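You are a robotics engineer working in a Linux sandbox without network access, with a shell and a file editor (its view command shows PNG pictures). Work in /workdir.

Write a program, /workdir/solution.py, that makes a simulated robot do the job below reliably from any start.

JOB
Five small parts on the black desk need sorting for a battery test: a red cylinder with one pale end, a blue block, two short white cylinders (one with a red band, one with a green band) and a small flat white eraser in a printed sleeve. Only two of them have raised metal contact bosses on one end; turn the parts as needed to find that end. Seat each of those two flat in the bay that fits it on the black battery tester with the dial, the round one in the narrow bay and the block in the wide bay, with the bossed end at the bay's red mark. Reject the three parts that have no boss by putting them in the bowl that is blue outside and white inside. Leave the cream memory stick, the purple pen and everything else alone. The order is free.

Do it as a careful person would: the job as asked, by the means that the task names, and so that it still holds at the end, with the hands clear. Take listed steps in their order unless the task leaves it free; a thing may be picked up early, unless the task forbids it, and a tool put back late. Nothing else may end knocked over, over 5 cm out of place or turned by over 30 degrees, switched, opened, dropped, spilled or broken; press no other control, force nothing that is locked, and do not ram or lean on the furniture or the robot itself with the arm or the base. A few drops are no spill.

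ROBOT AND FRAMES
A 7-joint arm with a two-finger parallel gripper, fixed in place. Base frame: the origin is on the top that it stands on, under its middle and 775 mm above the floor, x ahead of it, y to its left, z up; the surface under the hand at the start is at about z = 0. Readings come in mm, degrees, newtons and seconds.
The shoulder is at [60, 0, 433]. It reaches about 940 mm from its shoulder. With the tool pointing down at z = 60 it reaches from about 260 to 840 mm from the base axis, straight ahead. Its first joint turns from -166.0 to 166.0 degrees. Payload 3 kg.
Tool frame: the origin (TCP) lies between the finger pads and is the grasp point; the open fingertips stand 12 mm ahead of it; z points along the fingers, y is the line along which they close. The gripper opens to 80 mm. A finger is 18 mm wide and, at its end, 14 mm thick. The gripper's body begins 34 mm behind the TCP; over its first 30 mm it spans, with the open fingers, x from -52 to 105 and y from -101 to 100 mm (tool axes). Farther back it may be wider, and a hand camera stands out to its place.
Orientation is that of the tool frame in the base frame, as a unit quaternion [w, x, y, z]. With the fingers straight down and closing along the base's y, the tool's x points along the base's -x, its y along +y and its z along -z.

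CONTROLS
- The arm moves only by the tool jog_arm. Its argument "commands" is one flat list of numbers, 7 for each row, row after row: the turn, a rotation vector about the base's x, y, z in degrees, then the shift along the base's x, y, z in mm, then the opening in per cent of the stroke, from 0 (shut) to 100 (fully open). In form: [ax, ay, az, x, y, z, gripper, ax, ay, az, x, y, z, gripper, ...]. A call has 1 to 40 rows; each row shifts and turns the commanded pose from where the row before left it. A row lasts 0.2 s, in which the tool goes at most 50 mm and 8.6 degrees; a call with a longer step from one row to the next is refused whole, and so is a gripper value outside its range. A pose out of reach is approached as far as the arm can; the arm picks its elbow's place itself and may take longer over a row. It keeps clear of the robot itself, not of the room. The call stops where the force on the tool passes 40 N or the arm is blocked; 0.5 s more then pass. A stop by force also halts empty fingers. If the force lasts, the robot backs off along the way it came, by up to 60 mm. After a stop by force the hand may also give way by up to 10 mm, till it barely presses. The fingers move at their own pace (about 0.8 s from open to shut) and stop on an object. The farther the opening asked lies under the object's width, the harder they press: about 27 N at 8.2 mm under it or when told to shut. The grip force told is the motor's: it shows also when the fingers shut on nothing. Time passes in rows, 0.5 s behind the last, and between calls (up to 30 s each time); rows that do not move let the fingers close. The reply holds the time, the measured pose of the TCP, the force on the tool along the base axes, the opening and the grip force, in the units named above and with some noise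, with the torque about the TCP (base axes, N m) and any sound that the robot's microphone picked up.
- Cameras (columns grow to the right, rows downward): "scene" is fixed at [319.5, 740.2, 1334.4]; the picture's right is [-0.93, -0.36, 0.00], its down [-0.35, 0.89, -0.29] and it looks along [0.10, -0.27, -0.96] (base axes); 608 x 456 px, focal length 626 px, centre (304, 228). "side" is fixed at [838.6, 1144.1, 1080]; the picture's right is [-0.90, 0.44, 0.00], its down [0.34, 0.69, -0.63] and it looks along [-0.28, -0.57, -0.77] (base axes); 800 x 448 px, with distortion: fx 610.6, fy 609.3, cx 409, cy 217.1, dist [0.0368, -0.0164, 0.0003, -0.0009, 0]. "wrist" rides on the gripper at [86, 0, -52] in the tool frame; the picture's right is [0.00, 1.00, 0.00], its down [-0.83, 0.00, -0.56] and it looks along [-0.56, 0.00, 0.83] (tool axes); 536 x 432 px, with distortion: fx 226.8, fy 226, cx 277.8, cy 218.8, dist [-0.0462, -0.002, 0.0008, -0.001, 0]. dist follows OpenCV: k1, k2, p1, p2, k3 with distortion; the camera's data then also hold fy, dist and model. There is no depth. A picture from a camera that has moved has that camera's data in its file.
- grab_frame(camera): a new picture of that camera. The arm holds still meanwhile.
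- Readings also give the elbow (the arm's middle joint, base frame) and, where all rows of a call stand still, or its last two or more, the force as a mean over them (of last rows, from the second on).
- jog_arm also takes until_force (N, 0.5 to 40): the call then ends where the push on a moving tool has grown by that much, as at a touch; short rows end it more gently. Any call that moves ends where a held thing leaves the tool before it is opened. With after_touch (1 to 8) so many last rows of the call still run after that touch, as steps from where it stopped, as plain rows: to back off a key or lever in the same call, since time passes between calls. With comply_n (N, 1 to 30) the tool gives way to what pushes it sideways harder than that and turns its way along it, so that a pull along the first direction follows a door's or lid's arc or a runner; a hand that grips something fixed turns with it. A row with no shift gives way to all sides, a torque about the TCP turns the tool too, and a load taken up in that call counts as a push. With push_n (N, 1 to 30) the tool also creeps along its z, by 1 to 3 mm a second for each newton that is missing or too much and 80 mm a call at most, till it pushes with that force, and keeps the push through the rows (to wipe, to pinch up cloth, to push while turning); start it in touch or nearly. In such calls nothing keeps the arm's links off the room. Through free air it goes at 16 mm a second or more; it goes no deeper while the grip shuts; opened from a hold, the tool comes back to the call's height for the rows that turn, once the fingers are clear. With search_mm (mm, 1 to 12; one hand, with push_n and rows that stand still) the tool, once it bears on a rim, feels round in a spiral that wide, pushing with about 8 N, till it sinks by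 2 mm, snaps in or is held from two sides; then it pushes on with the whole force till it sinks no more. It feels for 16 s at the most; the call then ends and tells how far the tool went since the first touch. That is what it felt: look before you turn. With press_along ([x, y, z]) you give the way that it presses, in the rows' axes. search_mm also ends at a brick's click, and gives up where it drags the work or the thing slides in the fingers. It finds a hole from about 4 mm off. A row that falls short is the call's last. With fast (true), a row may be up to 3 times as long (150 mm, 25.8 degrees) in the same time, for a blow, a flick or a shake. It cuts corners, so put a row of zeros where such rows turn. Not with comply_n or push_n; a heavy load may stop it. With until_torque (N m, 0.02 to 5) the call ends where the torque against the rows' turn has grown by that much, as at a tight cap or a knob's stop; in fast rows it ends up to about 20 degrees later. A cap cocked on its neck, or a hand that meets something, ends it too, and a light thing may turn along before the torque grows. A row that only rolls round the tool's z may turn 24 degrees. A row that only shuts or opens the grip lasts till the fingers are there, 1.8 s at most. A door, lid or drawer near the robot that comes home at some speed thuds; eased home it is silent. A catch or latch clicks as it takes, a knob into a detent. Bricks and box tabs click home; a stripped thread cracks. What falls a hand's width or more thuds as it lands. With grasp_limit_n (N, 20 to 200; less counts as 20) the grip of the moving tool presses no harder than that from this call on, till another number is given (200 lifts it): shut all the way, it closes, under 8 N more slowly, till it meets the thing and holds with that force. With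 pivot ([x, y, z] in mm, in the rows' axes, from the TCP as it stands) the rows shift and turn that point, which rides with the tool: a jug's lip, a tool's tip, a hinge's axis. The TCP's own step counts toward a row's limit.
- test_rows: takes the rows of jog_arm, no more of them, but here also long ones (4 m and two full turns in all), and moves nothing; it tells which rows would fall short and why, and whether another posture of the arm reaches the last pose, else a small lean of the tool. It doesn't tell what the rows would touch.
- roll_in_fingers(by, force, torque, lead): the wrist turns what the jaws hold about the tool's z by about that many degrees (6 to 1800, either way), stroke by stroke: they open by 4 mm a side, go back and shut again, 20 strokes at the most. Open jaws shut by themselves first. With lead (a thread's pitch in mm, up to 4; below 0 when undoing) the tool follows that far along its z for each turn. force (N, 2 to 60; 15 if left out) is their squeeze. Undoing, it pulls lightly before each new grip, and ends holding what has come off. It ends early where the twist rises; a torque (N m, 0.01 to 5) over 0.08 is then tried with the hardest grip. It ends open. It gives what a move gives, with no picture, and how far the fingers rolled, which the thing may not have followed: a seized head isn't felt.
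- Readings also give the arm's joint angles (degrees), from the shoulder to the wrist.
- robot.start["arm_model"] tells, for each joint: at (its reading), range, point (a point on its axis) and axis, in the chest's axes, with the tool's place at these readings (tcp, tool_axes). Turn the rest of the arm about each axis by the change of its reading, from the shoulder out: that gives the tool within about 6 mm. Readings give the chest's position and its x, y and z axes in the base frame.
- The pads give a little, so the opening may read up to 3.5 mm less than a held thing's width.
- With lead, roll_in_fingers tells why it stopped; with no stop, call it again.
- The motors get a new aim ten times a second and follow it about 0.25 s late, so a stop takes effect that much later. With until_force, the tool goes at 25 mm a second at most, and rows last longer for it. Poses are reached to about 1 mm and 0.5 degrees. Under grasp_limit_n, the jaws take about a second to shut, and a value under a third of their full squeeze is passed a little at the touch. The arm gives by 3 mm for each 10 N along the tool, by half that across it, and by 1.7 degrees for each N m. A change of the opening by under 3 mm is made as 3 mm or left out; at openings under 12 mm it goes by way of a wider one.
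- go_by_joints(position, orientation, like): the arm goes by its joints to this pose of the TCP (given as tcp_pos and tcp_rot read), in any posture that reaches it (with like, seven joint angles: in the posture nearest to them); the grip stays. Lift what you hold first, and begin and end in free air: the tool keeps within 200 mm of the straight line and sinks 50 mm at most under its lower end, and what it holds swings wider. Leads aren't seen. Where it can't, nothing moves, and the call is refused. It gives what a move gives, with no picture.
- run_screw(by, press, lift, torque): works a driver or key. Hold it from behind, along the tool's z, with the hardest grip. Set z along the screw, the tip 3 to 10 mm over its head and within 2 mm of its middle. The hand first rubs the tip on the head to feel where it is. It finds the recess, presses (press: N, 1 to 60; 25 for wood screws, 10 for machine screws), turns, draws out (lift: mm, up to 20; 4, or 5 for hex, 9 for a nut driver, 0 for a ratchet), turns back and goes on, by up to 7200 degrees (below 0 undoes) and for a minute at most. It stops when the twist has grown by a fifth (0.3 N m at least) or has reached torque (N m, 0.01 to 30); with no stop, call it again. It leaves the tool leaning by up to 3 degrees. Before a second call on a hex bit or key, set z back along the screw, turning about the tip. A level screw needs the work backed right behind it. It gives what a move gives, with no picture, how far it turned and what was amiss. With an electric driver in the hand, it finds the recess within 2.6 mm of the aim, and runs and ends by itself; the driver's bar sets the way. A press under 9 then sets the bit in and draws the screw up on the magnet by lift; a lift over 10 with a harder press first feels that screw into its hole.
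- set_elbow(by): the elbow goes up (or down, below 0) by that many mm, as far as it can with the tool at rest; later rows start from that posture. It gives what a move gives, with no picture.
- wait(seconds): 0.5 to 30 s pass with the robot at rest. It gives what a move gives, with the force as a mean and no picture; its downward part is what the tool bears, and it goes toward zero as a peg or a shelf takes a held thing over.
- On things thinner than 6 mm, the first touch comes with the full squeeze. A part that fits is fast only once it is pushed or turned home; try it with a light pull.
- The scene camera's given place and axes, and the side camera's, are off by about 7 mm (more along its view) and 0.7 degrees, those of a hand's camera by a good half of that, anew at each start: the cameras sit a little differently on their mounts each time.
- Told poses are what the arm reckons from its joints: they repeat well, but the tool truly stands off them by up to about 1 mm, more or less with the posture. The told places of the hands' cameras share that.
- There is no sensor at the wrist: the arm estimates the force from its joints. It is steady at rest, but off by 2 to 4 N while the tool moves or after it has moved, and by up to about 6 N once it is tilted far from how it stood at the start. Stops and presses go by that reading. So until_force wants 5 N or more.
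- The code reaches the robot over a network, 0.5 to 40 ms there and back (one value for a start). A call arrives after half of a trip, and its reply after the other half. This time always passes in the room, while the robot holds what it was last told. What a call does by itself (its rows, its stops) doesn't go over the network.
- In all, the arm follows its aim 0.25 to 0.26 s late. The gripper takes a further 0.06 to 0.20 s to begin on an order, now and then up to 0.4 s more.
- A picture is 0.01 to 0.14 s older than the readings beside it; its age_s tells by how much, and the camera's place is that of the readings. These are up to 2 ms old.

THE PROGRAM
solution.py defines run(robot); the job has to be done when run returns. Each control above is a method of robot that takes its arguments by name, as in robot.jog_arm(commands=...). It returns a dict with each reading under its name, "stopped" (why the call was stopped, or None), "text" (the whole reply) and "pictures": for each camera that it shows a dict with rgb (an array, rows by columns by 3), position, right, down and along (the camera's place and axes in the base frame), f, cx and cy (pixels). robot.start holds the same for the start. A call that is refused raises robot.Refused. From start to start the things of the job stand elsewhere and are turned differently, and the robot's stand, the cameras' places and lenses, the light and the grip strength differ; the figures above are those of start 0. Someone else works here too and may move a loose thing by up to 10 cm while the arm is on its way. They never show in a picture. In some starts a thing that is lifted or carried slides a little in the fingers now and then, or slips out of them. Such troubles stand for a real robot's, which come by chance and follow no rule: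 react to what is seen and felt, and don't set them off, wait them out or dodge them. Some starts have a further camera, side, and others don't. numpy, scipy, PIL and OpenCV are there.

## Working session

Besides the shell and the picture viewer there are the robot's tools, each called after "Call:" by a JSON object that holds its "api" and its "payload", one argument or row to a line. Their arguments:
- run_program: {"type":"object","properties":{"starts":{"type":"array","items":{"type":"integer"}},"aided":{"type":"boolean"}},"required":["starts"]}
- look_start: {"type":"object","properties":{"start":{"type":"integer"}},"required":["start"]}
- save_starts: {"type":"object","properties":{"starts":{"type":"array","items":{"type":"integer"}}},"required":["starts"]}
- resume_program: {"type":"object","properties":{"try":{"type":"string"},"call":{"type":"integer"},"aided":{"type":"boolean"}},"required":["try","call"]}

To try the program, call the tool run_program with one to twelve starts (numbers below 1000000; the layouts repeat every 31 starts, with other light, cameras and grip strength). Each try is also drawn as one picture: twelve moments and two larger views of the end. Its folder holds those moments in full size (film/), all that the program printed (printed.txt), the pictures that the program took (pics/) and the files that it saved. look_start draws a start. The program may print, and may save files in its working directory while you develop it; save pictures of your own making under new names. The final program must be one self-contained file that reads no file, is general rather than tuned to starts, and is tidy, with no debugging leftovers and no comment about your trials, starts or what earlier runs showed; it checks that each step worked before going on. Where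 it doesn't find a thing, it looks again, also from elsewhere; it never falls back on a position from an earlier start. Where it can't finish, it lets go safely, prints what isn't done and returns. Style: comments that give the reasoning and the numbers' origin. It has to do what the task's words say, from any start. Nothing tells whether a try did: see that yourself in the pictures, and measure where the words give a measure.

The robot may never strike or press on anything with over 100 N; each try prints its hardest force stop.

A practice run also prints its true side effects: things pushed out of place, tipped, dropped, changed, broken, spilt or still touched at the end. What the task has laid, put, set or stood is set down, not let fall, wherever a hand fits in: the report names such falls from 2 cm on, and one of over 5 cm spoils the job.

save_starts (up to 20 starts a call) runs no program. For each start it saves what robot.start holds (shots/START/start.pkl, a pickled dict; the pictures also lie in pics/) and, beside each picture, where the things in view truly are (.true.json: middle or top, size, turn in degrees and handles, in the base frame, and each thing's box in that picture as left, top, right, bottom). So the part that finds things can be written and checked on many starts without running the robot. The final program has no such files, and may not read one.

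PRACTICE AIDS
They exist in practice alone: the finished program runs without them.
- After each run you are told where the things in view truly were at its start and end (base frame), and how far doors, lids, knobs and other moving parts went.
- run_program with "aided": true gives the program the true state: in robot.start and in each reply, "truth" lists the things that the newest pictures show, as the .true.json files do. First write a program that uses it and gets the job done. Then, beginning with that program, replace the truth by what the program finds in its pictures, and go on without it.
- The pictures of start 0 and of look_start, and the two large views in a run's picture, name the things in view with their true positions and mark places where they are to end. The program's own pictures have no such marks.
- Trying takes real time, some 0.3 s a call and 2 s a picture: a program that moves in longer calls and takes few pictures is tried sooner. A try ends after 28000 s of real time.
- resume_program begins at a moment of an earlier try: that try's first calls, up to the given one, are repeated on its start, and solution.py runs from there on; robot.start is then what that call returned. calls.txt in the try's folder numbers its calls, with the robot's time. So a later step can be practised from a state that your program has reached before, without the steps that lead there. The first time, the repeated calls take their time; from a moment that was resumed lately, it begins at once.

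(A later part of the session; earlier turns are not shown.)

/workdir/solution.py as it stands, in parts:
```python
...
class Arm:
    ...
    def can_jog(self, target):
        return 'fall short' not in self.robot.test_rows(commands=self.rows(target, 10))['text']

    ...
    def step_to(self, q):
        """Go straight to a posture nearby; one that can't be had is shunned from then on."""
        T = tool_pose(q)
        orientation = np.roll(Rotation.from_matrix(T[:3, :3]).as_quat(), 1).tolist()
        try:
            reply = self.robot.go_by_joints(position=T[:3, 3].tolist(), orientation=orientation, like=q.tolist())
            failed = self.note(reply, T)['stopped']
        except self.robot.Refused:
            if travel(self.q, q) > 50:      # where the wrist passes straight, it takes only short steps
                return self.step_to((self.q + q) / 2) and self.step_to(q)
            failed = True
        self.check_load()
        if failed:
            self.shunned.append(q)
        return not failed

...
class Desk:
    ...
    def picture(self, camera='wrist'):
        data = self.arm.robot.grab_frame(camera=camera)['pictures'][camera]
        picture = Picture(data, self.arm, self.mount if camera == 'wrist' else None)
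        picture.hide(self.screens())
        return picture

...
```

Call:
{"api": "run_program", "payload": {
  "starts": [217,218,219,220,221,222,224,225,226,227,228,230]
}}

```text
start 217: the program ran to its end; ended at 389 s after 159 calls; force stops 0; side effects: none; picture: runs/040_start217/film.png
truly, at the start (base frame, mm): aa cell middle [526.0, 565.0, 7.0], turned 25.0 degrees; tester cell bay top [434.0, 443.0, 37.0], turned -135.0 degrees; nine volt battery middle [566.0, 464.0, 9.0], turned 65.0 degrees; tester nine volt bay top [383.0, 392.0, 37.0], turned -135.0 degrees; cartridge fuse middle [595.0, 537.0, 5.0], turned -135.0 degrees; cereal bowl middle [629.0, 658.0, 34.0], turned -135.0 degrees; cartridge fuse middle [442.0, 553.0, 5.0], turned -115.0 degrees; eraser middle [562.0, 221.0, 4.0], turned -99.0 degrees; battery tester button middle [427.0, 325.0, 38.0], slid to -0.0 (shut 0.0, open 3.0); battery tester middle [424.0, 396.0, 23.0], turned -135.0 degrees; computer power button middle [602.0, 219.0, 239.0], slid to -0.0 (shut 0.0, open 3.0)
truly, at the end (base frame, mm): aa cell middle [433.0, 442.0, 46.0], turned -135.0 degrees; tester cell bay top [434.0, 443.0, 37.0], turned -135.0 degrees; nine volt battery middle [384.0, 392.0, 48.0], turned -135.0 degrees; tester nine volt bay top [383.0, 392.0, 37.0], turned -135.0 degrees; cartridge fuse middle [640.0, 678.0, 13.0], turned 67.0 degrees; cereal bowl middle [629.0, 658.0, 34.0], turned -135.0 degrees; cartridge fuse middle [635.0, 654.0, 13.0], turned 143.0 degrees; eraser middle [615.0, 656.0, 12.0], turned -96.0 degrees; battery tester middle [424.0, 396.0, 23.0], turned -135.0 degrees; battery tester button middle [427.0, 325.0, 38.0], slid to -0.0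 (shut 0.0, open 3.0); computer power button middle [602.0, 219.0, 239.0], slid to -0.0 (shut 0.0, open 3.0); pen middle [653.0, 460.0, 5.0], turned -129.0 degrees; sticky note middle [641.0, 274.0, 69.0], turned -135.0 degrees; sticky note middle [696.0, 330.0, 70.0], turned -135.0 degrees; white charging cord middle [733.0, 459.0, 2.0]; sticky note middle [764.0, 397.0, 62.0], turned -135.0 degrees
truly, parts that move: battery tester button slides from 0 (shut) to 3 (open) mm: -0 at the start, -0 to -0 on the way, -0 at the end; computer power button slides from 0 (shut) to 3 (open) mm: -0 at the start, -0 to -0 on the way, -0 at the end; camera record button slides from 0 (shut) to 3 (open) mm: -0 at the start, -0 to -0 on the way, -0 at the end; right desk drawer slides from 0 (shut) to 312 (open) mm: 0 at the start, 0 to 0 on the way, 0 at the end; battery tester needle turns from 0 (shut) to 76 (open) degrees: -0 at the start, -0 to -0 on the way, -0 at the end; middle desk drawer slides from 0 (shut) to 312 (open) mm: 0 at the start, 0 to 0 on the way, 0 at the end
Trouble with the eraser: it slipped out of the fingers.

start 218: the program ran to its end; ended at 305 s after 138 calls; force stops 0; side effects: none; picture: runs/040_start218/film.png
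truly, at the start (base frame, mm): aa cell middle [353.0, -314.0, 7.0], turned -65.0 degrees; tester cell bay top [231.0, -222.0, 37.0], turned 135.0 degrees; nine volt battery middle [251.0, -354.0, 9.0], turned -25.0 degrees; tester nine volt bay top [180.0, -171.0, 37.0], turned 135.0 degrees; cartridge fuse middle [325.0, -383.0, 5.0], turned 135.0 degrees; cereal bowl middle [445.0, -417.0, 34.0], turned 135.0 degrees; cartridge fuse middle [340.0, -230.0, 5.0], turned 155.0 degrees; eraser middle [86.0, -347.0, 4.0], turned 173.0 degrees
truly, at the end (base frame, mm): aa cell middle [230.0, -224.0, 46.0], turned 135.0 degrees; tester cell bay top [231.0, -222.0, 37.0], turned 135.0 degrees; nine volt battery middle [181.0, -172.0, 48.0], turned 135.0 degrees; tester nine volt bay top [180.0, -171.0, 37.0], turned 135.0 degrees; cartridge fuse middle [461.0, -424.0, 13.0], turned 17.0 degrees; cereal bowl middle [445.0, -417.0, 34.0], turned 135.0 degrees; cartridge fuse middle [441.0, -416.0, 18.0], turned 95.0 degrees; eraser middle [439.0, -401.0, 20.0], turned -34.0 degrees; pen middle [248.0, -441.0, 5.0], turned 141.0 degrees; headphones middle [497.0, -624.0, 44.0], turned 87.0 degrees; white charging cord middle [246.0, -521.0, 2.0]; middle desk drawer middle [408.0, -463.0, -89.0], slid to 0.0 (shut 0.0, open 312.0); battery tester middle [184.0, -212.0, 23.0], turned 135.0 degrees; sticky note middle [185.0, -552.0, 62.0], turned 135.0 degrees; sticky note middle [117.0, -484.0, 70.0], turned 135.0 degrees; sticky note middle [306.0, -672.0, 62.0], turned 135.0 degrees
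truly, parts that move: computer power button slides from 0 (shut) to 3 (open) mm: -0 at the start, -0 to -0 on the way, -0 at the end; battery tester button slides from 0 (shut) to 3 (open) mm: -0 at the start, -0 to -0 on the way, -0 at the end; camera record button slides from 0 (shut) to 3 (open) mm: -0 at the start, -0 to -0 on the way, -0 at the end; middle desk drawer slides from 0 (shut) to 312 (open) mm: 0 at the start, 0 to 0 on the way, 0 at the end; right desk drawer slides from 0 (shut) to 312 (open) mm: 0 at the start, 0 to 0 on the way, 0 at the end; battery tester needle turns from 0 (shut) to 76 (open) degrees: -0 at the start, -0 to -0 on the way, -0 at the end; piano a sharp one key slides from 0 (shut) to 9 (open) mm: -0 at the start, -0 to -0 on the way, -0 at the end; piano a one key slides from 0 (shut) to 9 (open) mm: -0 at the start, -0 to -0 on the way, -0 at the end

start 219: the program ran to its end; ended at 343 s after 166 calls; force stops 0; side effects: none; picture: runs/040_start219/film.png
truly, at the start (base frame, mm): aa cell middle [353.0, -314.0, 7.0], turned -65.0 degrees; tester cell bay top [231.0, -222.0, 37.0], turned 135.0 degrees; nine volt battery middle [251.0, -354.0, 9.0], turned -25.0 degrees; tester nine volt bay top [180.0, -171.0, 37.0], turned 135.0 degrees; cartridge fuse middle [325.0, -383.0, 5.0], turned 135.0 degrees; cereal bowl middle [445.0, -417.0, 34.0], turned 135.0 degrees; cartridge fuse middle [340.0, -230.0, 5.0], turned 155.0 degrees; eraser middle [21.0, -367.0, 4.0], turned -174.0 degrees
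truly, at the end (base frame, mm): aa cell middle [231.0, -222.0, 46.0], turned 135.0 degrees; tester cell bay top [231.0, -222.0, 37.0], turned 135.0 degrees; nine volt battery middle [180.0, -171.0, 48.0], turned 135.0 degrees; tester nine volt bay top [180.0, -171.0, 37.0], turned 135.0 degrees; cartridge fuse middle [452.0, -432.0, 13.0], turned -27.0 degrees; cereal bowl middle [445.0, -417.0, 34.0], turned 135.0 degrees; cartridge fuse middle [423.0, -407.0, 13.0], turned -24.0 degrees; eraser middle [438.0, -409.0, 12.0], turned -113.0 degrees; pen middle [248.0, -441.0, 5.0], turned 141.0 degrees; middle desk drawer middle [408.0, -463.0, -89.0], slid to 0.0 (shut 0.0, open 312.0); white charging cord middle [246.0, -521.0, 2.0]; headphones middle [497.0, -624.0, 44.0], turned 87.0 degrees; battery tester middle [184.0, -212.0, 23.0], turned 135.0 degrees; sticky note middle [185.0, -552.0, 62.0], turned 135.0 degrees; sticky note middle [117.0, -484.0, 70.0], turned 135.0 degrees; sticky note middle [306.0, -672.0, 62.0], turned 135.0 degrees
truly, parts that move: computer power button slides from 0 (shut) to 3 (open) mm: -0 at the start, -0 to -0 on the way, -0 at the end; battery tester button slides from 0 (shut) to 3 (open) mm: -0 at the start, -0 to -0 on the way, -0 at the end; camera record button slides from 0 (shut) to 3 (open) mm: -0 at the start, -0 to -0 on the way, -0 at the end; right desk drawer slides from 0 (shut) to 312 (open) mm: 0 at the start, 0 to 0 on the way, 0 at the end; battery tester needle turns from 0 (shut) to 76 (open) degrees: -0 at the start, -0 to -0 on the way, -0 at the end; middle desk drawer slides from 0 (shut) to 312 (open) mm: 0 at the start, 0 to 0 on the way, 0 at the end

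start 220: the program ran to its end; ended at 334 s after 159 calls; force stops 0; side effects: none; picture: runs/040_start220/film.png
truly, at the start (base frame, mm): aa cell middle [314.0, 353.0, 7.0], turned 25.0 degrees; tester cell bay top [222.0, 231.0, 37.0], turned -135.0 degrees; nine volt battery middle [354.0, 252.0, 9.0], turned 65.0 degrees; tester nine volt bay top [171.0, 180.0, 37.0], turned -135.0 degrees; cartridge fuse middle [382.0, 325.0, 5.0], turned -135.0 degrees; cereal bowl middle [417.0, 446.0, 34.0], turned -135.0 degrees; cartridge fuse middle [230.0, 340.0, 5.0], turned -115.0 degrees; eraser middle [511.0, 14.0, 4.0], turned -117.0 degrees; battery tester middle [212.0, 184.0, 23.0], turned -135.0 degrees; battery tester button middle [215.0, 113.0, 38.0], slid to -0.0 (shut 0.0, open 3.0); computer power button middle [390.0, 6.0, 239.0], slid to -0.0 (shut 0.0, open 3.0); pen middle [441.0, 248.0, 5.0], turned -129.0 degrees
truly, at the end (base frame, mm): aa cell middle [225.0, 230.0, 46.0], turned -135.0 degrees; tester cell bay top [222.0, 231.0, 37.0], turned -135.0 degrees; nine volt battery middle [171.0, 181.0, 48.0], turned -135.0 degrees; tester nine volt bay top [171.0, 180.0, 37.0], turned -135.0 degrees; cartridge fuse middle [392.0, 446.0, 13.0], turned -1.0 degrees; cereal bowl middle [417.0, 446.0, 34.0], turned -135.0 degrees; cartridge fuse middle [415.0, 447.0, 13.0], turned 177.0 degrees; eraser middle [414.0, 447.0, 21.0], turned 5.0 degrees; headphones middle [624.0, 497.0, 44.0], turned 177.0 degrees; pen middle [441.0, 248.0, 5.0], turned -129.0 degrees
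truly, parts that move: battery tester button slides from 0 (shut) to 3 (open) mm: -0 at the start, -0 to -0 on the way, -0 at the end; computer power button slides from 0 (shut) to 3 (open) mm: -0 at the start, -0 to -0 on the way, -0 at the end; camera record button slides from 0 (shut) to 3 (open) mm: -0 at the start, -0 to -0 on the way, -0 at the end; battery tester needle turns from 0 (shut) to 76 (open) degrees: -0 at the start, -0 to -0 on the way, -0 at the end; right desk drawer slides from 0 (shut) to 312 (open) mm: 0 at the start, 0 to 0 on the way, 0 at the end; middle desk drawer slides from 0 (shut) to 312 (open) mm: 0 at the start, 0 to 0 on the way, 0 at the end; piano a sharp one key slides from 0 (shut) to 9 (open) mm: -0 at the start, -0 to -0 on the way, -0 at the end; piano a one key slides from 0 (shut) to 9 (open) mm: -0 at the start, -0 to -0 on the way, -0 at the end

start 221: the program ran to its end; ended at 358 s after 155 calls; force stops 0; side effects: none; picture: runs/040_start221/film.png
truly, at the start (base frame, mm): aa cell middle [314.0, 353.0, 7.0], turned 25.0 degrees; tester cell bay top [222.0, 231.0, 37.0], turned -135.0 degrees; nine volt battery middle [354.0, 251.0, 9.0], turned 65.0 degrees; tester nine volt bay top [171.0, 180.0, 37.0], turned -135.0 degrees; cartridge fuse middle [383.0, 325.0, 5.0], turned -135.0 degrees; cereal bowl middle [417.0, 445.0, 34.0], turned -135.0 degrees; cartridge fuse middle [230.0, 340.0, 5.0], turned -115.0 degrees; eraser middle [583.0, 72.0, 4.0], turned 28.0 degrees; piano a sharp one key middle [-16.0, 658.0, 18.0], slid to -0.0 (shut 0.0, open 9.0); piano c sharp two key middle [-57.0, 651.0, 18.0], slid to -0.0 (shut 0.0, open 9.0); piano a one key middle [-6.0, 690.0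, 6.0], slid to -0.0 (shut 0.0, open 9.0); piano d sharp two key middle [-84.0, 646.0, 18.0], slid to -0.0 (shut 0.0, open 9.0); piano b one key middle [-33.0, 692.0, 6.0], slid to -0.0 (shut 0.0, open 9.0); piano c two key middle [-52.0, 687.0, 6.0], slid to -0.0 (shut 0.0, open 9.0); piano f sharp two key middle [-126.0, 639.0, 18.0], slid to -0.0 (shut 0.0, open 9.0); piano d two key middle [-77.0, 683.0, 6.0], slid to -0.0 (shut 0.0, open 9.0)
truly, at the end (base frame, mm): aa cell middle [224.0, 229.0, 46.0], turned -134.0 degrees; tester cell bay top [222.0, 231.0, 37.0], turned -135.0 degrees; nine volt battery middle [171.0, 181.0, 48.0], turned -135.0 degrees; tester nine volt bay top [171.0, 180.0, 37.0], turned -135.0 degrees; cartridge fuse middle [411.0, 443.0, 13.0], turned 119.0 degrees; cereal bowl middle [417.0, 445.0, 34.0], turned -135.0 degrees; cartridge fuse middle [439.0, 451.0, 13.0], turned -164.0 degrees; eraser middle [437.0, 454.0, 21.0], turned -155.0 degrees; headphones middle [624.0, 497.0, 44.0], turned 177.0 degrees; pen middle [441.0, 248.0, 5.0], turned -129.0 degrees; middle desk drawer middle [463.0, 408.0, -89.0], slid to 0.0 (shut 0.0, open 312.0); white charging cord middle [521.0, 246.0, 2.0]; sticky note middle [672.0, 306.0, 62.0], turned -135.0 degrees; sticky note middle [552.0, 185.0, 62.0], turned -135.0 degrees; sticky note middle [484.0, 117.0, 70.0], turned -135.0 degrees; battery tester middle [212.0, 184.0, 23.0], turned -135.0 degrees
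truly, parts that move: piano a sharp one key slides from 0 (shut) to 9 (open) mm: -0 at the start, -0 to -0 on the way, -0 at the end; piano c sharp two key slides from 0 (shut) to 9 (open) mm: -0 at the start, -0 to -0 on the way, -0 at the end; piano a one key slides from 0 (shut) to 9 (open) mm: -0 at the start, -0 to -0 on the way, -0 at the end; piano d sharp two key slides from 0 (shut) to 9 (open) mm: -0 at the start, -0 to -0 on the way, -0 at the end; piano b one key slides from 0 (shut) to 9 (open) mm: -0 at the start, -0 to -0 on the way, -0 at the end; piano c two key slides from 0 (shut) to 9 (open) mm: -0 at the start, -0 to -0 on the way, -0 at the end; piano f sharp two key slides from 0 (shut) to 9 (open) mm: -0 at the start, -0 to -0 on the way, -0 at the end; piano d two key slides from 0 (shut) to 9 (open) mm: -0 at the start, -0 to -0 on the way, -0 at the end

start 222: the program ran to its end; ended at 343 s after 151 calls; force stops 0; side effects: none; picture: runs/040_start222/film.png
truly, at the start (base frame, mm): aa cell middle [314.0, 353.0, 7.0], turned 25.0 degrees; tester cell bay top [222.0, 231.0, 37.0], turned -135.0 degrees; nine volt battery middle [354.0, 252.0, 9.0], turned 65.0 degrees; tester nine volt bay top [171.0, 180.0, 37.0], turned -135.0 degrees; cartridge fuse middle [382.0, 325.0, 5.0], turned -135.0 degrees; cereal bowl middle [417.0, 446.0, 34.0], turned -135.0 degrees; cartridge fuse middle [230.0, 340.0, 5.0], turned -115.0 degrees; eraser middle [508.0, 18.0, 4.0], turned -66.0 degrees; piano a sharp one key middle [-16.0, 658.0, 18.0], slid to -0.0 (shut 0.0, open 9.0); piano c sharp two key middle [-57.0, 651.0, 18.0], slid to -0.0 (shut 0.0, open 9.0); piano d sharp two key middle [-84.0, 646.0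, 18.0], slid to -0.0 (shut 0.0, open 9.0); piano a one key middle [-6.0, 690.0, 6.0], slid to -0.0 (shut 0.0, open 9.0); piano b one key middle [-33.0, 692.0, 6.0], slid to -0.0 (shut 0.0, open 9.0); piano c two key middle [-52.0, 687.0, 6.0], slid to -0.0 (shut 0.0, open 9.0); piano f sharp two key middle [-126.0, 639.0, 18.0], slid to -0.0 (shut 0.0, open 9.0); piano d two key middle [-77.0, 683.0, 6.0], slid to -0.0 (shut 0.0, open 9.0)
truly, at the end (base frame, mm): aa cell middle [222.0, 228.0, 46.0], turned -133.0 degrees; tester cell bay top [222.0, 231.0, 37.0], turned -135.0 degrees; nine volt battery middle [171.0, 180.0, 48.0], turned -134.0 degrees; tester nine volt bay top [171.0, 180.0, 37.0], turned -135.0 degrees; cartridge fuse middle [401.0, 429.0, 13.0], turned 42.0 degrees; cereal bowl middle [417.0, 446.0, 34.0], turned -135.0 degrees; cartridge fuse middle [407.0, 440.0, 19.0], turned 131.0 degrees; eraser middle [435.0, 440.0, 12.0], turned 76.0 degrees; headphones middle [624.0, 497.0, 44.0], turned 177.0 degrees; pen middle [441.0, 248.0, 5.0], turned -129.0 degrees; middle desk drawer middle [463.0, 409.0, -89.0], slid to 0.0 (shut 0.0, open 312.0); white charging cord middle [521.0, 247.0, 2.0]; sticky note middle [672.0, 306.0, 62.0], turned -135.0 degrees; sticky note middle [552.0, 185.0, 62.0], turned -135.0 degrees; battery tester middle [212.0, 184.0, 23.0], turned -135.0 degrees; sticky note middle [745.0, 378.0, 62.0], turned -135.0 degrees
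truly, parts that move: piano a sharp one key slides from 0 (shut) to 9 (open) mm: -0 at the start, -0 to -0 on the way, -0 at the end; piano c sharp two key slides from 0 (shut) to 9 (open) mm: -0 at the start, -0 to -0 on the way, -0 at the end; piano d sharp two key slides from 0 (shut) to 9 (open) mm: -0 at the start, -0 to -0 on the way, -0 at the end; piano a one key slides from 0 (shut) to 9 (open) mm: -0 at the start, -0 to -0 on the way, -0 at the end; piano b one key slides from 0 (shut) to 9 (open) mm: -0 at the start, -0 to -0 on the way, -0 at the end; piano c two key slides from 0 (shut) to 9 (open) mm: -0 at the start, -0 to -0 on the way, -0 at the end; piano f sharp two key slides from 0 (shut) to 9 (open) mm: -0 at the start, -0 to -0 on the way, -0 at the end; piano d two key slides from 0 (shut) to 9 (open) mm: -0 at the start, -0 to -0 on the way, -0 at the end

start 224: the program ran to its end; ended at 347 s after 153 calls; force stops 0; side effects: none; picture: runs/040_start224/film.png
truly, at the start (base frame, mm): aa cell middle [314.0, 353.0, 7.0], turned 25.0 degrees; tester cell bay top [222.0, 231.0, 37.0], turned -135.0 degrees; nine volt battery middle [354.0, 252.0, 9.0], turned 65.0 degrees; tester nine volt bay top [171.0, 180.0, 37.0], turned -135.0 degrees; cartridge fuse middle [382.0, 325.0, 5.0], turned -135.0 degrees; cereal bowl middle [417.0, 446.0, 34.0], turned -135.0 degrees; cartridge fuse middle [230.0, 340.0, 5.0], turned -115.0 degrees; eraser middle [460.0, -54.0, 4.0], turned -171.0 degrees; battery tester middle [212.0, 184.0, 23.0], turned -135.0 degrees; battery tester button middle [215.0, 113.0, 38.0], slid to -0.0 (shut 0.0, open 3.0); pen middle [441.0, 248.0, 5.0], turned -129.0 degrees; piano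 a sharp one key middle [-16.0, 658.0, 18.0], slid to -0.0 (shut 0.0, open 9.0)
truly, at the end (base frame, mm): aa cell middle [224.0, 229.0, 46.0], turned -134.0 degrees; tester cell bay top [222.0, 231.0, 37.0], turned -135.0 degrees; nine volt battery middle [171.0, 180.0, 48.0], turned -134.0 degrees; tester nine volt bay top [171.0, 180.0, 37.0], turned -135.0 degrees; cartridge fuse middle [394.0, 440.0, 13.0], turned 8.0 degrees; cereal bowl middle [417.0, 446.0, 34.0], turned -135.0 degrees; cartridge fuse middle [436.0, 441.0, 13.0], turned 8.0 degrees; eraser middle [417.0, 446.0, 12.0], turned -66.0 degrees; headphones middle [624.0, 497.0, 44.0], turned 177.0 degrees; pen middle [441.0, 248.0, 5.0], turned -129.0 degrees; middle desk drawer middle [463.0, 409.0, -89.0], slid to 0.0 (shut 0.0, open 312.0); white charging cord middle [521.0, 247.0, 2.0]; sticky note middle [552.0, 185.0, 62.0], turned -135.0 degrees; sticky note middle [672.0, 306.0, 62.0], turned -135.0 degrees; battery tester middle [212.0, 184.0, 23.0], turned -135.0 degrees; sticky note middle [484.0, 118.0, 70.0], turned -135.0 degrees
truly, parts that move: battery tester button slides from 0 (shut) to 3 (open) mm: -0 at the start, -0 to -0 on the way, -0 at the end; piano a sharp one key slides from 0 (shut) to 9 (open) mm: -0 at the start, -0 to -0 on the way, -0 at the end; middle desk drawer slides from 0 (shut) to 312 (open) mm: 0 at the start, 0 to 0 on the way, 0 at the end; camera record button slides from 0 (shut) to 3 (open) mm: -0 at the start, -0 to -0 on the way, -0 at the end; battery tester needle turns from 0 (shut) to 76 (open) degrees: -0 at the start, -0 to -0 on the way, -0 at the end; piano a one key slides from 0 (shut) to 9 (open) mm: -0 at the start, -0 to -0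 on the way, -0 at the end

start 225: the program ran to its end; ended at 341 s after 153 calls; force stops 0; side effects: none; picture: runs/040_start225/film.png
truly, at the start (base frame, mm): aa cell middle [314.0, 353.0, 7.0], turned 25.0 degrees; tester cell bay top [222.0, 231.0, 37.0], turned -135.0 degrees; nine volt battery middle [354.0, 252.0, 9.0], turned 65.0 degrees; tester nine volt bay top [171.0, 180.0, 37.0], turned -135.0 degrees; cartridge fuse middle [382.0, 325.0, 5.0], turned -135.0 degrees; cereal bowl middle [417.0, 446.0, 34.0], turned -135.0 degrees; cartridge fuse middle [230.0, 340.0, 5.0], turned -115.0 degrees; eraser middle [589.0, 12.0, 4.0], turned 1.0 degrees; sticky note middle [552.0, 185.0, 62.0], turned -135.0 degrees; sticky note middle [484.0, 118.0, 70.0], turned -135.0 degrees; computer power button middle [390.0, 6.0, 239.0], slid to -0.0 (shut 0.0, open 3.0); sticky note middle [672.0, 306.0, 62.0], turned -135.0 degrees; pen middle [441.0, 248.0, 5.0], turned -129.0 degrees; white charging cord middle [521.0, 247.0, 2.0]; sticky note middle [428.0, 62.0, 69.0], turned -135.0 degrees; sticky note middle [745.0, 378.0, 62.0], turned -135.0 degrees
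truly, at the end (base frame, mm): aa cell middle [223.0, 228.0, 46.0], turned -133.0 degrees; tester cell bay top [222.0, 231.0, 37.0], turned -135.0 degrees; nine volt battery middle [172.0, 180.0, 48.0], turned -135.0 degrees; tester nine volt bay top [171.0, 180.0, 37.0], turned -135.0 degrees; cartridge fuse middle [414.0, 454.0, 13.0], turned 92.0 degrees; cereal bowl middle [417.0, 446.0, 34.0], turned -135.0 degrees; cartridge fuse middle [414.0, 433.0, 17.0], turned 178.0 degrees; eraser middle [400.0, 443.0, 18.0], turned -112.0 degrees; pen middle [441.0, 248.0, 5.0], turned -129.0 degrees; battery tester middle [212.0, 184.0, 23.0], turned -135.0 degrees; middle desk drawer middle [463.0, 409.0, -89.0], slid to 0.0 (shut 0.0, open 312.0); white charging cord middle [521.0, 247.0, 2.0]; headphones middle [624.0, 497.0, 44.0], turned 177.0 degrees; battery tester button middle [215.0, 113.0, 38.0], slid to -0.0 (shut 0.0, open 3.0); sticky note middle [552.0, 185.0, 62.0], turned -135.0 degrees; sticky note middle [484.0, 118.0, 70.0], turned -135.0 degrees
truly, parts that move: computer power button slides from 0 (shut) to 3 (open) mm: -0 at the start, -0 to -0 on the way, -0 at the end; middle desk drawer slides from 0 (shut) to 312 (open) mm: 0 at the start, 0 to 0 on the way, 0 at the end; battery tester button slides from 0 (shut) to 3 (open) mm: -0 at the start, -0 to -0 on the way, -0 at the end; battery tester needle turns from 0 (shut) to 76 (open) degrees: -0 at the start, -0 to -0 on the way, -0 at the end; camera record button slides from 0 (shut) to 3 (open) mm: -0 at the start, -0 to -0 on the way, -0 at the end; piano a sharp one key slides from 0 (shut) to 9 (open) mm: -0 at the start, -0 to -0 on the way, -0 at the end; piano a one key slides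 from 0 (shut) to 9 (open) mm: -0 at the start, -0 to -0 on the way, -0 at the end; interface line input button slides from 0 (shut) to 3 (open) mm: -0 at the start, -0 to -0 on the way, -0 at the end

start 226: the program ran to its end; ended at 302 s after 141 calls; force stops 0; side effects: none; picture: runs/040_start226/film.png
truly, at the start (base frame, mm): aa cell middle [314.0, 353.0, 7.0], turned 25.0 degrees; tester cell bay top [222.0, 231.0, 37.0], turned -135.0 degrees; nine volt battery middle [354.0, 252.0, 9.0], turned 65.0 degrees; tester nine volt bay top [171.0, 180.0, 37.0], turned -135.0 degrees; cartridge fuse middle [382.0, 325.0, 5.0], turned -135.0 degrees; cereal bowl middle [417.0, 446.0, 34.0], turned -135.0 degrees; cartridge fuse middle [230.0, 340.0, 5.0], turned -115.0 degrees; eraser middle [434.0, 144.0, 4.0], turned -75.0 degrees; computer power button middle [390.0, 6.0, 239.0], slid to -0.0 (shut 0.0, open 3.0); sticky note middle [428.0, 62.0, 69.0], turned -135.0 degrees; right speaker middle [284.0, -202.0, 193.0], turned -155.0 degrees; sticky note middle [484.0, 118.0, 70.0], turned -135.0 degrees; camera record button middle [239.0, -31.0, 45.0], slid to -0.0 (shut 0.0, open 3.0); battery tester button middle [215.0, 113.0, 38.0], slid to -0.0 (shut 0.0, open 3.0); pocket camera middle [244.0, -18.0, 21.0], turned -129.0 degrees; memory stick middle [392.0, -42.0, 7.0], turned -115.0 degrees
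truly, at the end (base frame, mm): aa cell middle [225.0, 230.0, 46.0], turned -133.0 degrees; tester cell bay top [222.0, 231.0, 37.0], turned -135.0 degrees; nine volt battery middle [172.0, 178.0, 48.0], turned -134.0 degrees; tester nine volt bay top [171.0, 180.0, 37.0], turned -135.0 degrees; cartridge fuse middle [412.0, 422.0, 13.0], turned 79.0 degrees; cereal bowl middle [417.0, 446.0, 34.0], turned -135.0 degrees; cartridge fuse middle [409.0, 450.0, 13.0], turned 151.0 degrees; eraser middle [423.0, 445.0, 17.0], turned -30.0 degrees; pen middle [441.0, 248.0, 5.0], turned -129.0 degrees; headphones middle [624.0, 497.0, 44.0], turned 177.0 degrees; white charging cord middle [521.0, 247.0, 2.0]; middle desk drawer middle [463.0, 409.0, -89.0], slid to 0.0 (shut 0.0, open 312.0); sticky note middle [552.0, 185.0, 62.0], turned -135.0 degrees; sticky note middle [672.0, 306.0, 62.0], turned -135.0 degrees; battery tester middle [212.0, 184.0, 23.0], turned -135.0 degrees; sticky note middle [484.0, 118.0, 70.0], turned -135.0 degrees
truly, parts that move: computer power button slides from 0 (shut) to 3 (open) mm: -0 at the start, -0 to -0 on the way, -0 at the end; camera record button slides from 0 (shut) to 3 (open) mm: -0 at the start, -0 to -0 on the way, -0 at the end; battery tester button slides from 0 (shut) to 3 (open) mm: -0 at the start, -0 to -0 on the way, -0 at the end; battery tester needle turns from 0 (shut) to 76 (open) degrees: -0 at the start, -0 to -0 on the way, -0 at the end; middle desk drawer slides from 0 (shut) to 312 (open) mm: 0 at the start, 0 to 0 on the way, 0 at the end; piano a sharp one key slides from 0 (shut) to 9 (open) mm: -0 at the start, -0 to -0 on the way, -0 at the end; piano a one key slides from 0 (shut) to 9 (open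) mm: -0 at the start, -0 to -0 on the way, -0 at the end; right desk drawer slides from 0 (shut) to 312 (open) mm: 0 at the start, 0 to 0 on the way, 0 at the end

start 227: the program ran to its end; ended at 311 s after 139 calls; force stops 0; side effects: none; picture: runs/040_start227/film.png
truly, at the start (base frame, mm): aa cell middle [353.0, -314.0, 7.0], turned -65.0 degrees; tester cell bay top [231.0, -222.0, 37.0], turned 135.0 degrees; nine volt battery middle [251.0, -354.0, 9.0], turned -25.0 degrees; tester nine volt bay top [180.0, -171.0, 37.0], turned 135.0 degrees; cartridge fuse middle [325.0, -383.0, 5.0], turned 135.0 degrees; cereal bowl middle [445.0, -417.0, 34.0], turned 135.0 degrees; cartridge fuse middle [340.0, -230.0, 5.0], turned 155.0 degrees; eraser middle [129.0, -334.0, 4.0], turned -118.0 degrees
truly, at the end (base frame, mm): aa cell middle [230.0, -223.0, 46.0], turned 135.0 degrees; tester cell bay top [231.0, -222.0, 37.0], turned 135.0 degrees; nine volt battery middle [180.0, -171.0, 48.0], turned 135.0 degrees; tester nine volt bay top [180.0, -171.0, 37.0], turned 135.0 degrees; cartridge fuse middle [434.0, -427.0, 13.0], turned 154.0 degrees; cereal bowl middle [445.0, -417.0, 34.0], turned 135.0 degrees; cartridge fuse middle [469.0, -422.0, 13.0], turned -8.0 degrees; eraser middle [446.0, -417.0, 19.0], turned -45.0 degrees; headphones middle [497.0, -624.0, 44.0], turned 87.0 degrees; pen middle [248.0, -441.0, 5.0], turned 141.0 degrees; middle desk drawer middle [408.0, -463.0, -89.0], slid to 0.0 (shut 0.0, open 312.0); white charging cord middle [246.0, -521.0, 2.0]; sticky note middle [185.0, -552.0, 62.0], turned 135.0 degrees; sticky note middle [306.0, -672.0, 62.0], turned 135.0 degrees; battery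 tester middle [184.0, -212.0, 23.0], turned 135.0 degrees; sticky note middle [117.0, -484.0, 70.0], turned 135.0 degrees
truly, parts that move: computer power button slides from 0 (shut) to 3 (open) mm: -0 at the start, -0 to -0 on the way, -0 at the end; battery tester button slides from 0 (shut) to 3 (open) mm: -0 at the start, -0 to -0 on the way, -0 at the end; camera record button slides from 0 (shut) to 3 (open) mm: -0 at the start, -0 to -0 on the way, -0 at the end; battery tester needle turns from 0 (shut) to 76 (open) degrees: -0 at the start, -0 to -0 on the way, -0 at the end; right desk drawer slides from 0 (shut) to 312 (open) mm: 0 at the start, 0 to 0 on the way, 0 at the end; middle desk drawer slides from 0 (shut) to 312 (open) mm: 0 at the start, 0 to 0 on the way, 0 at the end

start 228: the program ran to its end; ended at 286 s after 136 calls; force stops 0; side effects: none; picture: runs/040_start228/film.png
truly, at the start (base frame, mm): aa cell middle [314.0, 353.0, 7.0], turned 25.0 degrees; tester cell bay top [222.0, 231.0, 37.0], turned -135.0 degrees; nine volt battery middle [354.0, 252.0, 9.0], turned 65.0 degrees; tester nine volt bay top [171.0, 180.0, 37.0], turned -135.0 degrees; cartridge fuse middle [382.0, 325.0, 5.0], turned -135.0 degrees; cereal bowl middle [417.0, 446.0, 34.0], turned -135.0 degrees; cartridge fuse middle [230.0, 340.0, 5.0], turned -115.0 degrees; eraser middle [278.0, 55.0, 4.0], turned -30.0 degrees; computer power button middle [390.0, 6.0, 239.0], slid to -0.0 (shut 0.0, open 3.0); pen middle [441.0, 248.0, 5.0], turned -129.0 degrees; battery tester middle [212.0, 184.0, 23.0], turned -135.0 degrees; sticky note middle [484.0, 118.0, 70.0], turned -135.0 degrees; battery tester button middle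 [215.0, 113.0, 38.0], slid to -0.0 (shut 0.0, open 3.0); sticky note middle [428.0, 62.0, 69.0], turned -135.0 degrees; sticky note middle [552.0, 185.0, 62.0], turned -135.0 degrees; white charging cord middle [521.0, 247.0, 2.0]
truly, at the end (base frame, mm): aa cell middle [221.0, 229.0, 46.0], turned -133.0 degrees; tester cell bay top [222.0, 231.0, 37.0], turned -135.0 degrees; nine volt battery middle [171.0, 181.0, 48.0], turned -135.0 degrees; tester nine volt bay top [171.0, 180.0, 37.0], turned -135.0 degrees; cartridge fuse middle [403.0, 464.0, 13.0], turned -58.0 degrees; cereal bowl middle [417.0, 446.0, 34.0], turned -135.0 degrees; cartridge fuse middle [437.0, 432.0, 13.0], turned -35.0 degrees; eraser middle [419.0, 443.0, 12.0], turned 59.0 degrees; headphones middle [624.0, 497.0, 44.0], turned 177.0 degrees; pen middle [441.0, 248.0, 5.0], turned -129.0 degrees; middle desk drawer middle [463.0, 409.0, -89.0], slid to 0.0 (shut 0.0, open 312.0); white charging cord middle [521.0, 247.0, 2.0]; sticky note middle [672.0, 306.0, 62.0], turned -135.0 degrees; sticky note middle [552.0, 185.0, 62.0], turned -135.0 degrees; sticky note middle [745.0, 378.0, 62.0], turned -135.0 degrees; sticky note middle [484.0, 118.0, 70.0], turned -135.0 degrees
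truly, parts that move: computer power button slides from 0 (shut) to 3 (open) mm: -0 at the start, -0 to -0 on the way, -0 at the end; battery tester button slides from 0 (shut) to 3 (open) mm: -0 at the start, -0 to -0 on the way, -0 at the end; battery tester needle turns from 0 (shut) to 76 (open) degrees: -0 at the start, -0 to -0 on the way, -0 at the end; camera record button slides from 0 (shut) to 3 (open) mm: -0 at the start, -0 to -0 on the way, -0 at the end; middle desk drawer slides from 0 (shut) to 312 (open) mm: 0 at the start, 0 to 0 on the way, 0 at the end; right desk drawer slides from 0 (shut) to 312 (open) mm: 0 at the start, 0 to 0 on the way, 0 at the end

start 230: the program ran to its end; ended at 371 s after 160 calls; force stops 0; side effects: none; picture: runs/040_start230/film.png
truly, at the start (base frame, mm): aa cell middle [314.0, 353.0, 7.0], turned 25.0 degrees; tester cell bay top [222.0, 231.0, 37.0], turned -135.0 degrees; nine volt battery middle [354.0, 252.0, 9.0], turned 65.0 degrees; tester nine volt bay top [171.0, 180.0, 37.0], turned -135.0 degrees; cartridge fuse middle [382.0, 325.0, 5.0], turned -135.0 degrees; cereal bowl middle [417.0, 446.0, 34.0], turned -135.0 degrees; cartridge fuse middle [230.0, 340.0, 5.0], turned -115.0 degrees; eraser middle [609.0, 15.0, 4.0], turned -21.0 degrees; computer power button middle [390.0, 6.0, 239.0], slid to -0.0 (shut 0.0, open 3.0); sticky note middle [552.0, 185.0, 62.0], turned -135.0 degrees; sticky note middle [484.0, 118.0, 70.0], turned -135.0 degrees; pen middle [441.0, 248.0, 5.0], turned -129.0 degrees; white charging cord middle [521.0, 247.0, 2.0]; sticky note middle [428.0, 62.0, 69.0], turned -135.0 degrees; battery tester needle middle [266.0, 174.0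, 37.0], turned to -0.0 degrees (shut 0.0, open 76.0); sticky note middle [672.0, 306.0, 62.0], turned -135.0 degrees
truly, at the end (base frame, mm): aa cell middle [223.0, 229.0, 46.0], turned -133.0 degrees; tester cell bay top [222.0, 231.0, 37.0], turned -135.0 degrees; nine volt battery middle [172.0, 181.0, 48.0], turned -135.0 degrees; tester nine volt bay top [171.0, 180.0, 37.0], turned -135.0 degrees; cartridge fuse middle [402.0, 458.0, 13.0], turned -61.0 degrees; cereal bowl middle [417.0, 446.0, 34.0], turned -135.0 degrees; cartridge fuse middle [420.0, 445.0, 13.0], turned -30.0 degrees; eraser middle [416.0, 443.0, 21.0], turned 94.0 degrees; pen middle [441.0, 248.0, 5.0], turned -129.0 degrees; battery tester middle [212.0, 184.0, 23.0], turned -135.0 degrees; white charging cord middle [521.0, 247.0, 2.0]; middle desk drawer middle [463.0, 409.0, -89.0], slid to 0.0 (shut 0.0, open 312.0); headphones middle [624.0, 497.0, 44.0], turned 177.0 degrees; sticky note middle [552.0, 185.0, 62.0], turned -135.0 degrees; sticky note middle [484.0, 118.0, 70.0], turned -135.0 degrees; battery tester button middle [215.0, 113.0, 38.0], slid to -0.0 (shut 0.0, open 3.0)
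truly, parts that move: computer power button slides from 0 (shut) to 3 (open) mm: -0 at the start, -0 to -0 on the way, -0 at the end; battery tester needle turns from 0 (shut) to 76 (open) degrees: -0 at the start, -0 to -0 on the way, -0 at the end; battery tester button slides from 0 (shut) to 3 (open) mm: -0 at the start, -0 to -0 on the way, -0 at the end; camera record button slides from 0 (shut) to 3 (open) mm: -0 at the start, -0 to -0 on the way, -0 at the end; middle desk drawer slides from 0 (shut) to 312 (open) mm: 0 at the start, 0 to 0 on the way, 0 at the end; piano a sharp one key slides from 0 (shut) to 9 (open) mm: -0 at the start, -0 to -0 on the way, -0 at the end; interface mute button slides from 0 (shut) to 3 (open) mm: -0 at the start, -0 to -0 on the way, -0 at the end; interface line input button slides from 0 (shut) to 3 (open) mm: -0 at the start, -0 to -0 on the way, -0 at the end
```

View /workdir/runs/040_start217/film.png

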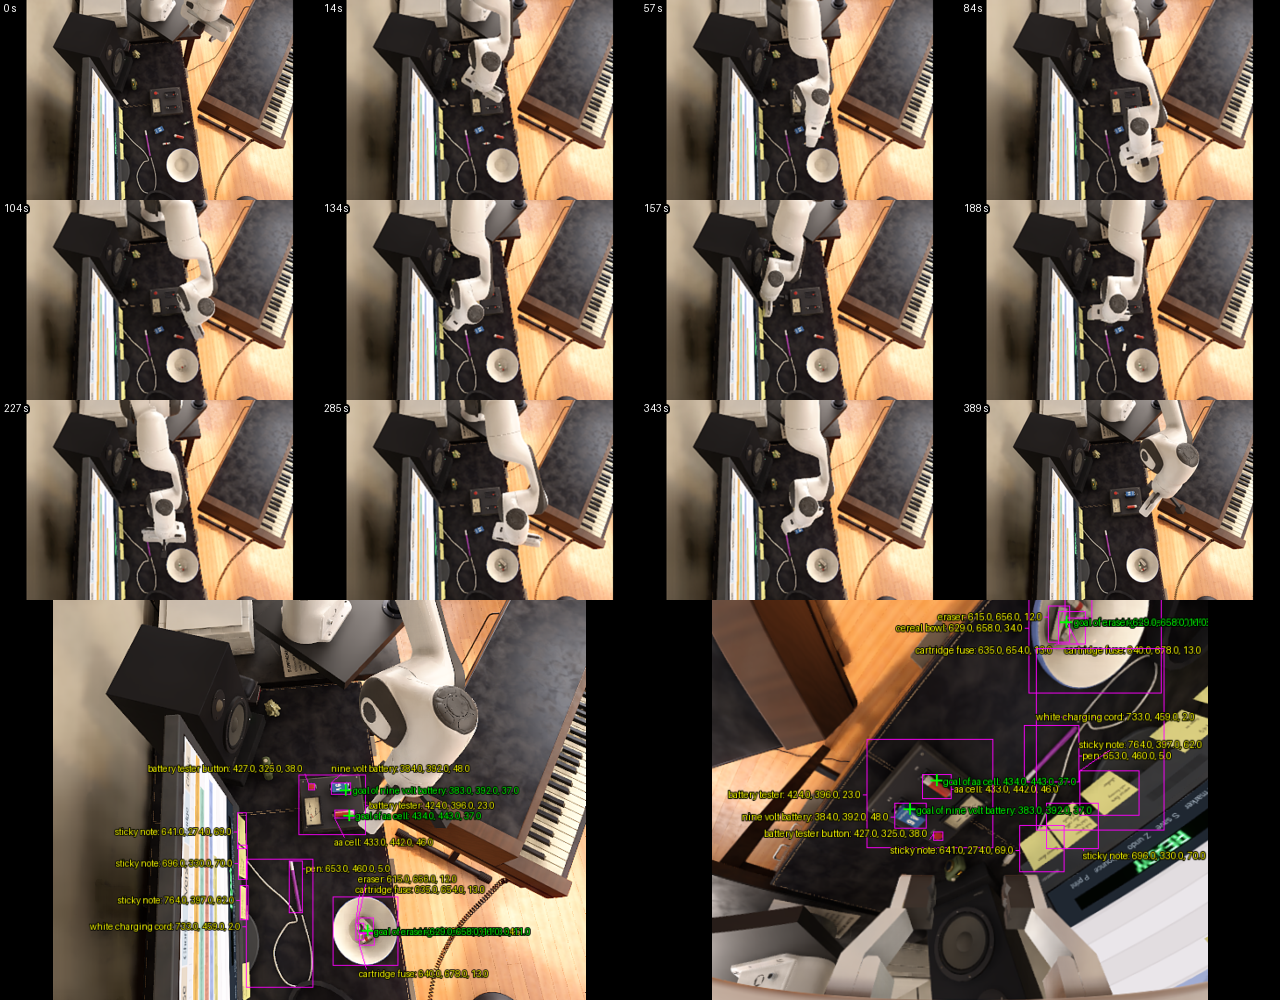

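```bash
cd /workdir; cp solution.py dev/clean_040.py; cat runs/040_start217/printed.txt; ls runs/040_start217/pics | grep png | tr '\n' ' '; awk '{printf "%s:%s:%s ",$1,$2,$4}' runs/040_start217/calls.txt | sed 's/go_by_joints/go/g; s/jog_arm/jog/g; s/grab_frame/PIC/g; s/test_rows/t/g' | cut -c700-1500
```

```text
Trouble with the eraser: it slipped out of the fingers.
000_scene.png 000_side.png 000_wrist.png 004_wrist.png 005_scene.png 006_side.png 008_wrist.png 011_wrist.png 013_wrist.png 016_wrist.png 018_wrist.png 021_wrist.png 026_wrist.png 037_wrist.png 044_wrist.png 047_wrist.png 051_wrist.png 062_wrist.png 069_wrist.png 073_wrist.png 079_wrist.png 090_scene.png 094_wrist.png 096_wrist.png 097_side.png 102_wrist.png 106_wrist.png 116_wrist.png 118_wrist.png 125_wrist.png 127_wrist.png 132_wrist.png 143_wrist.png 151_wrist.png 154_wrist.png 156_wrist.png 161_wrist.png 171_wrist.png 179_wrist.png 181_wrist.png 183_wrist.png 186_wrist.png 188_wrist.png 61:150.8:go 62:151.7:go 63:152.8:jog 64:152.8:PIC 65:152.9:t 66:154.1:jog 67:155.8:jog 68:157.4:jog 69:158.9:jog 70:170.8:go 71:172.1:go 72:173.6:go 73:173.6:PIC 74:188.0:go 75:189.8:go 76:189.8:PIC 77:196.1:go 78:196.1:PIC 79:199.0:PIC 80:209.4:go 81:211.2:go 82:211.2:PIC 83:226.6:go 84:227.7:jog 85:227.7:PIC 86:227.9:t 87:229.1:jog 88:230.8:jog 89:231.7:jog 90:233.2:jog 91:245.4:go 92:246.5:go 93:248.3:go 94:248.3:PIC 95:256.5:go 96:256.5:PIC 97:256.7:t 98:259.8:jog 99:260.7:jog 100:262.2:jog 101:263.7:jog 102:263.7:PIC 103:267.5:go 104:267.5:PIC 105:285.5:go 106:288.3:go 107:289.2:jog 108:289.2:PIC 109:289.4:t 110:290.6:jog 111:292.3:jog 112:293.4:jog 113:294.9:jog 114:303.4:go 115:305.8:go 116:306.8:go 117:307.8:go 118:307.8:PIC 119:308.3:t 120:309.6:jog 121:311.1:jog 122:312.5:jog 123:
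```

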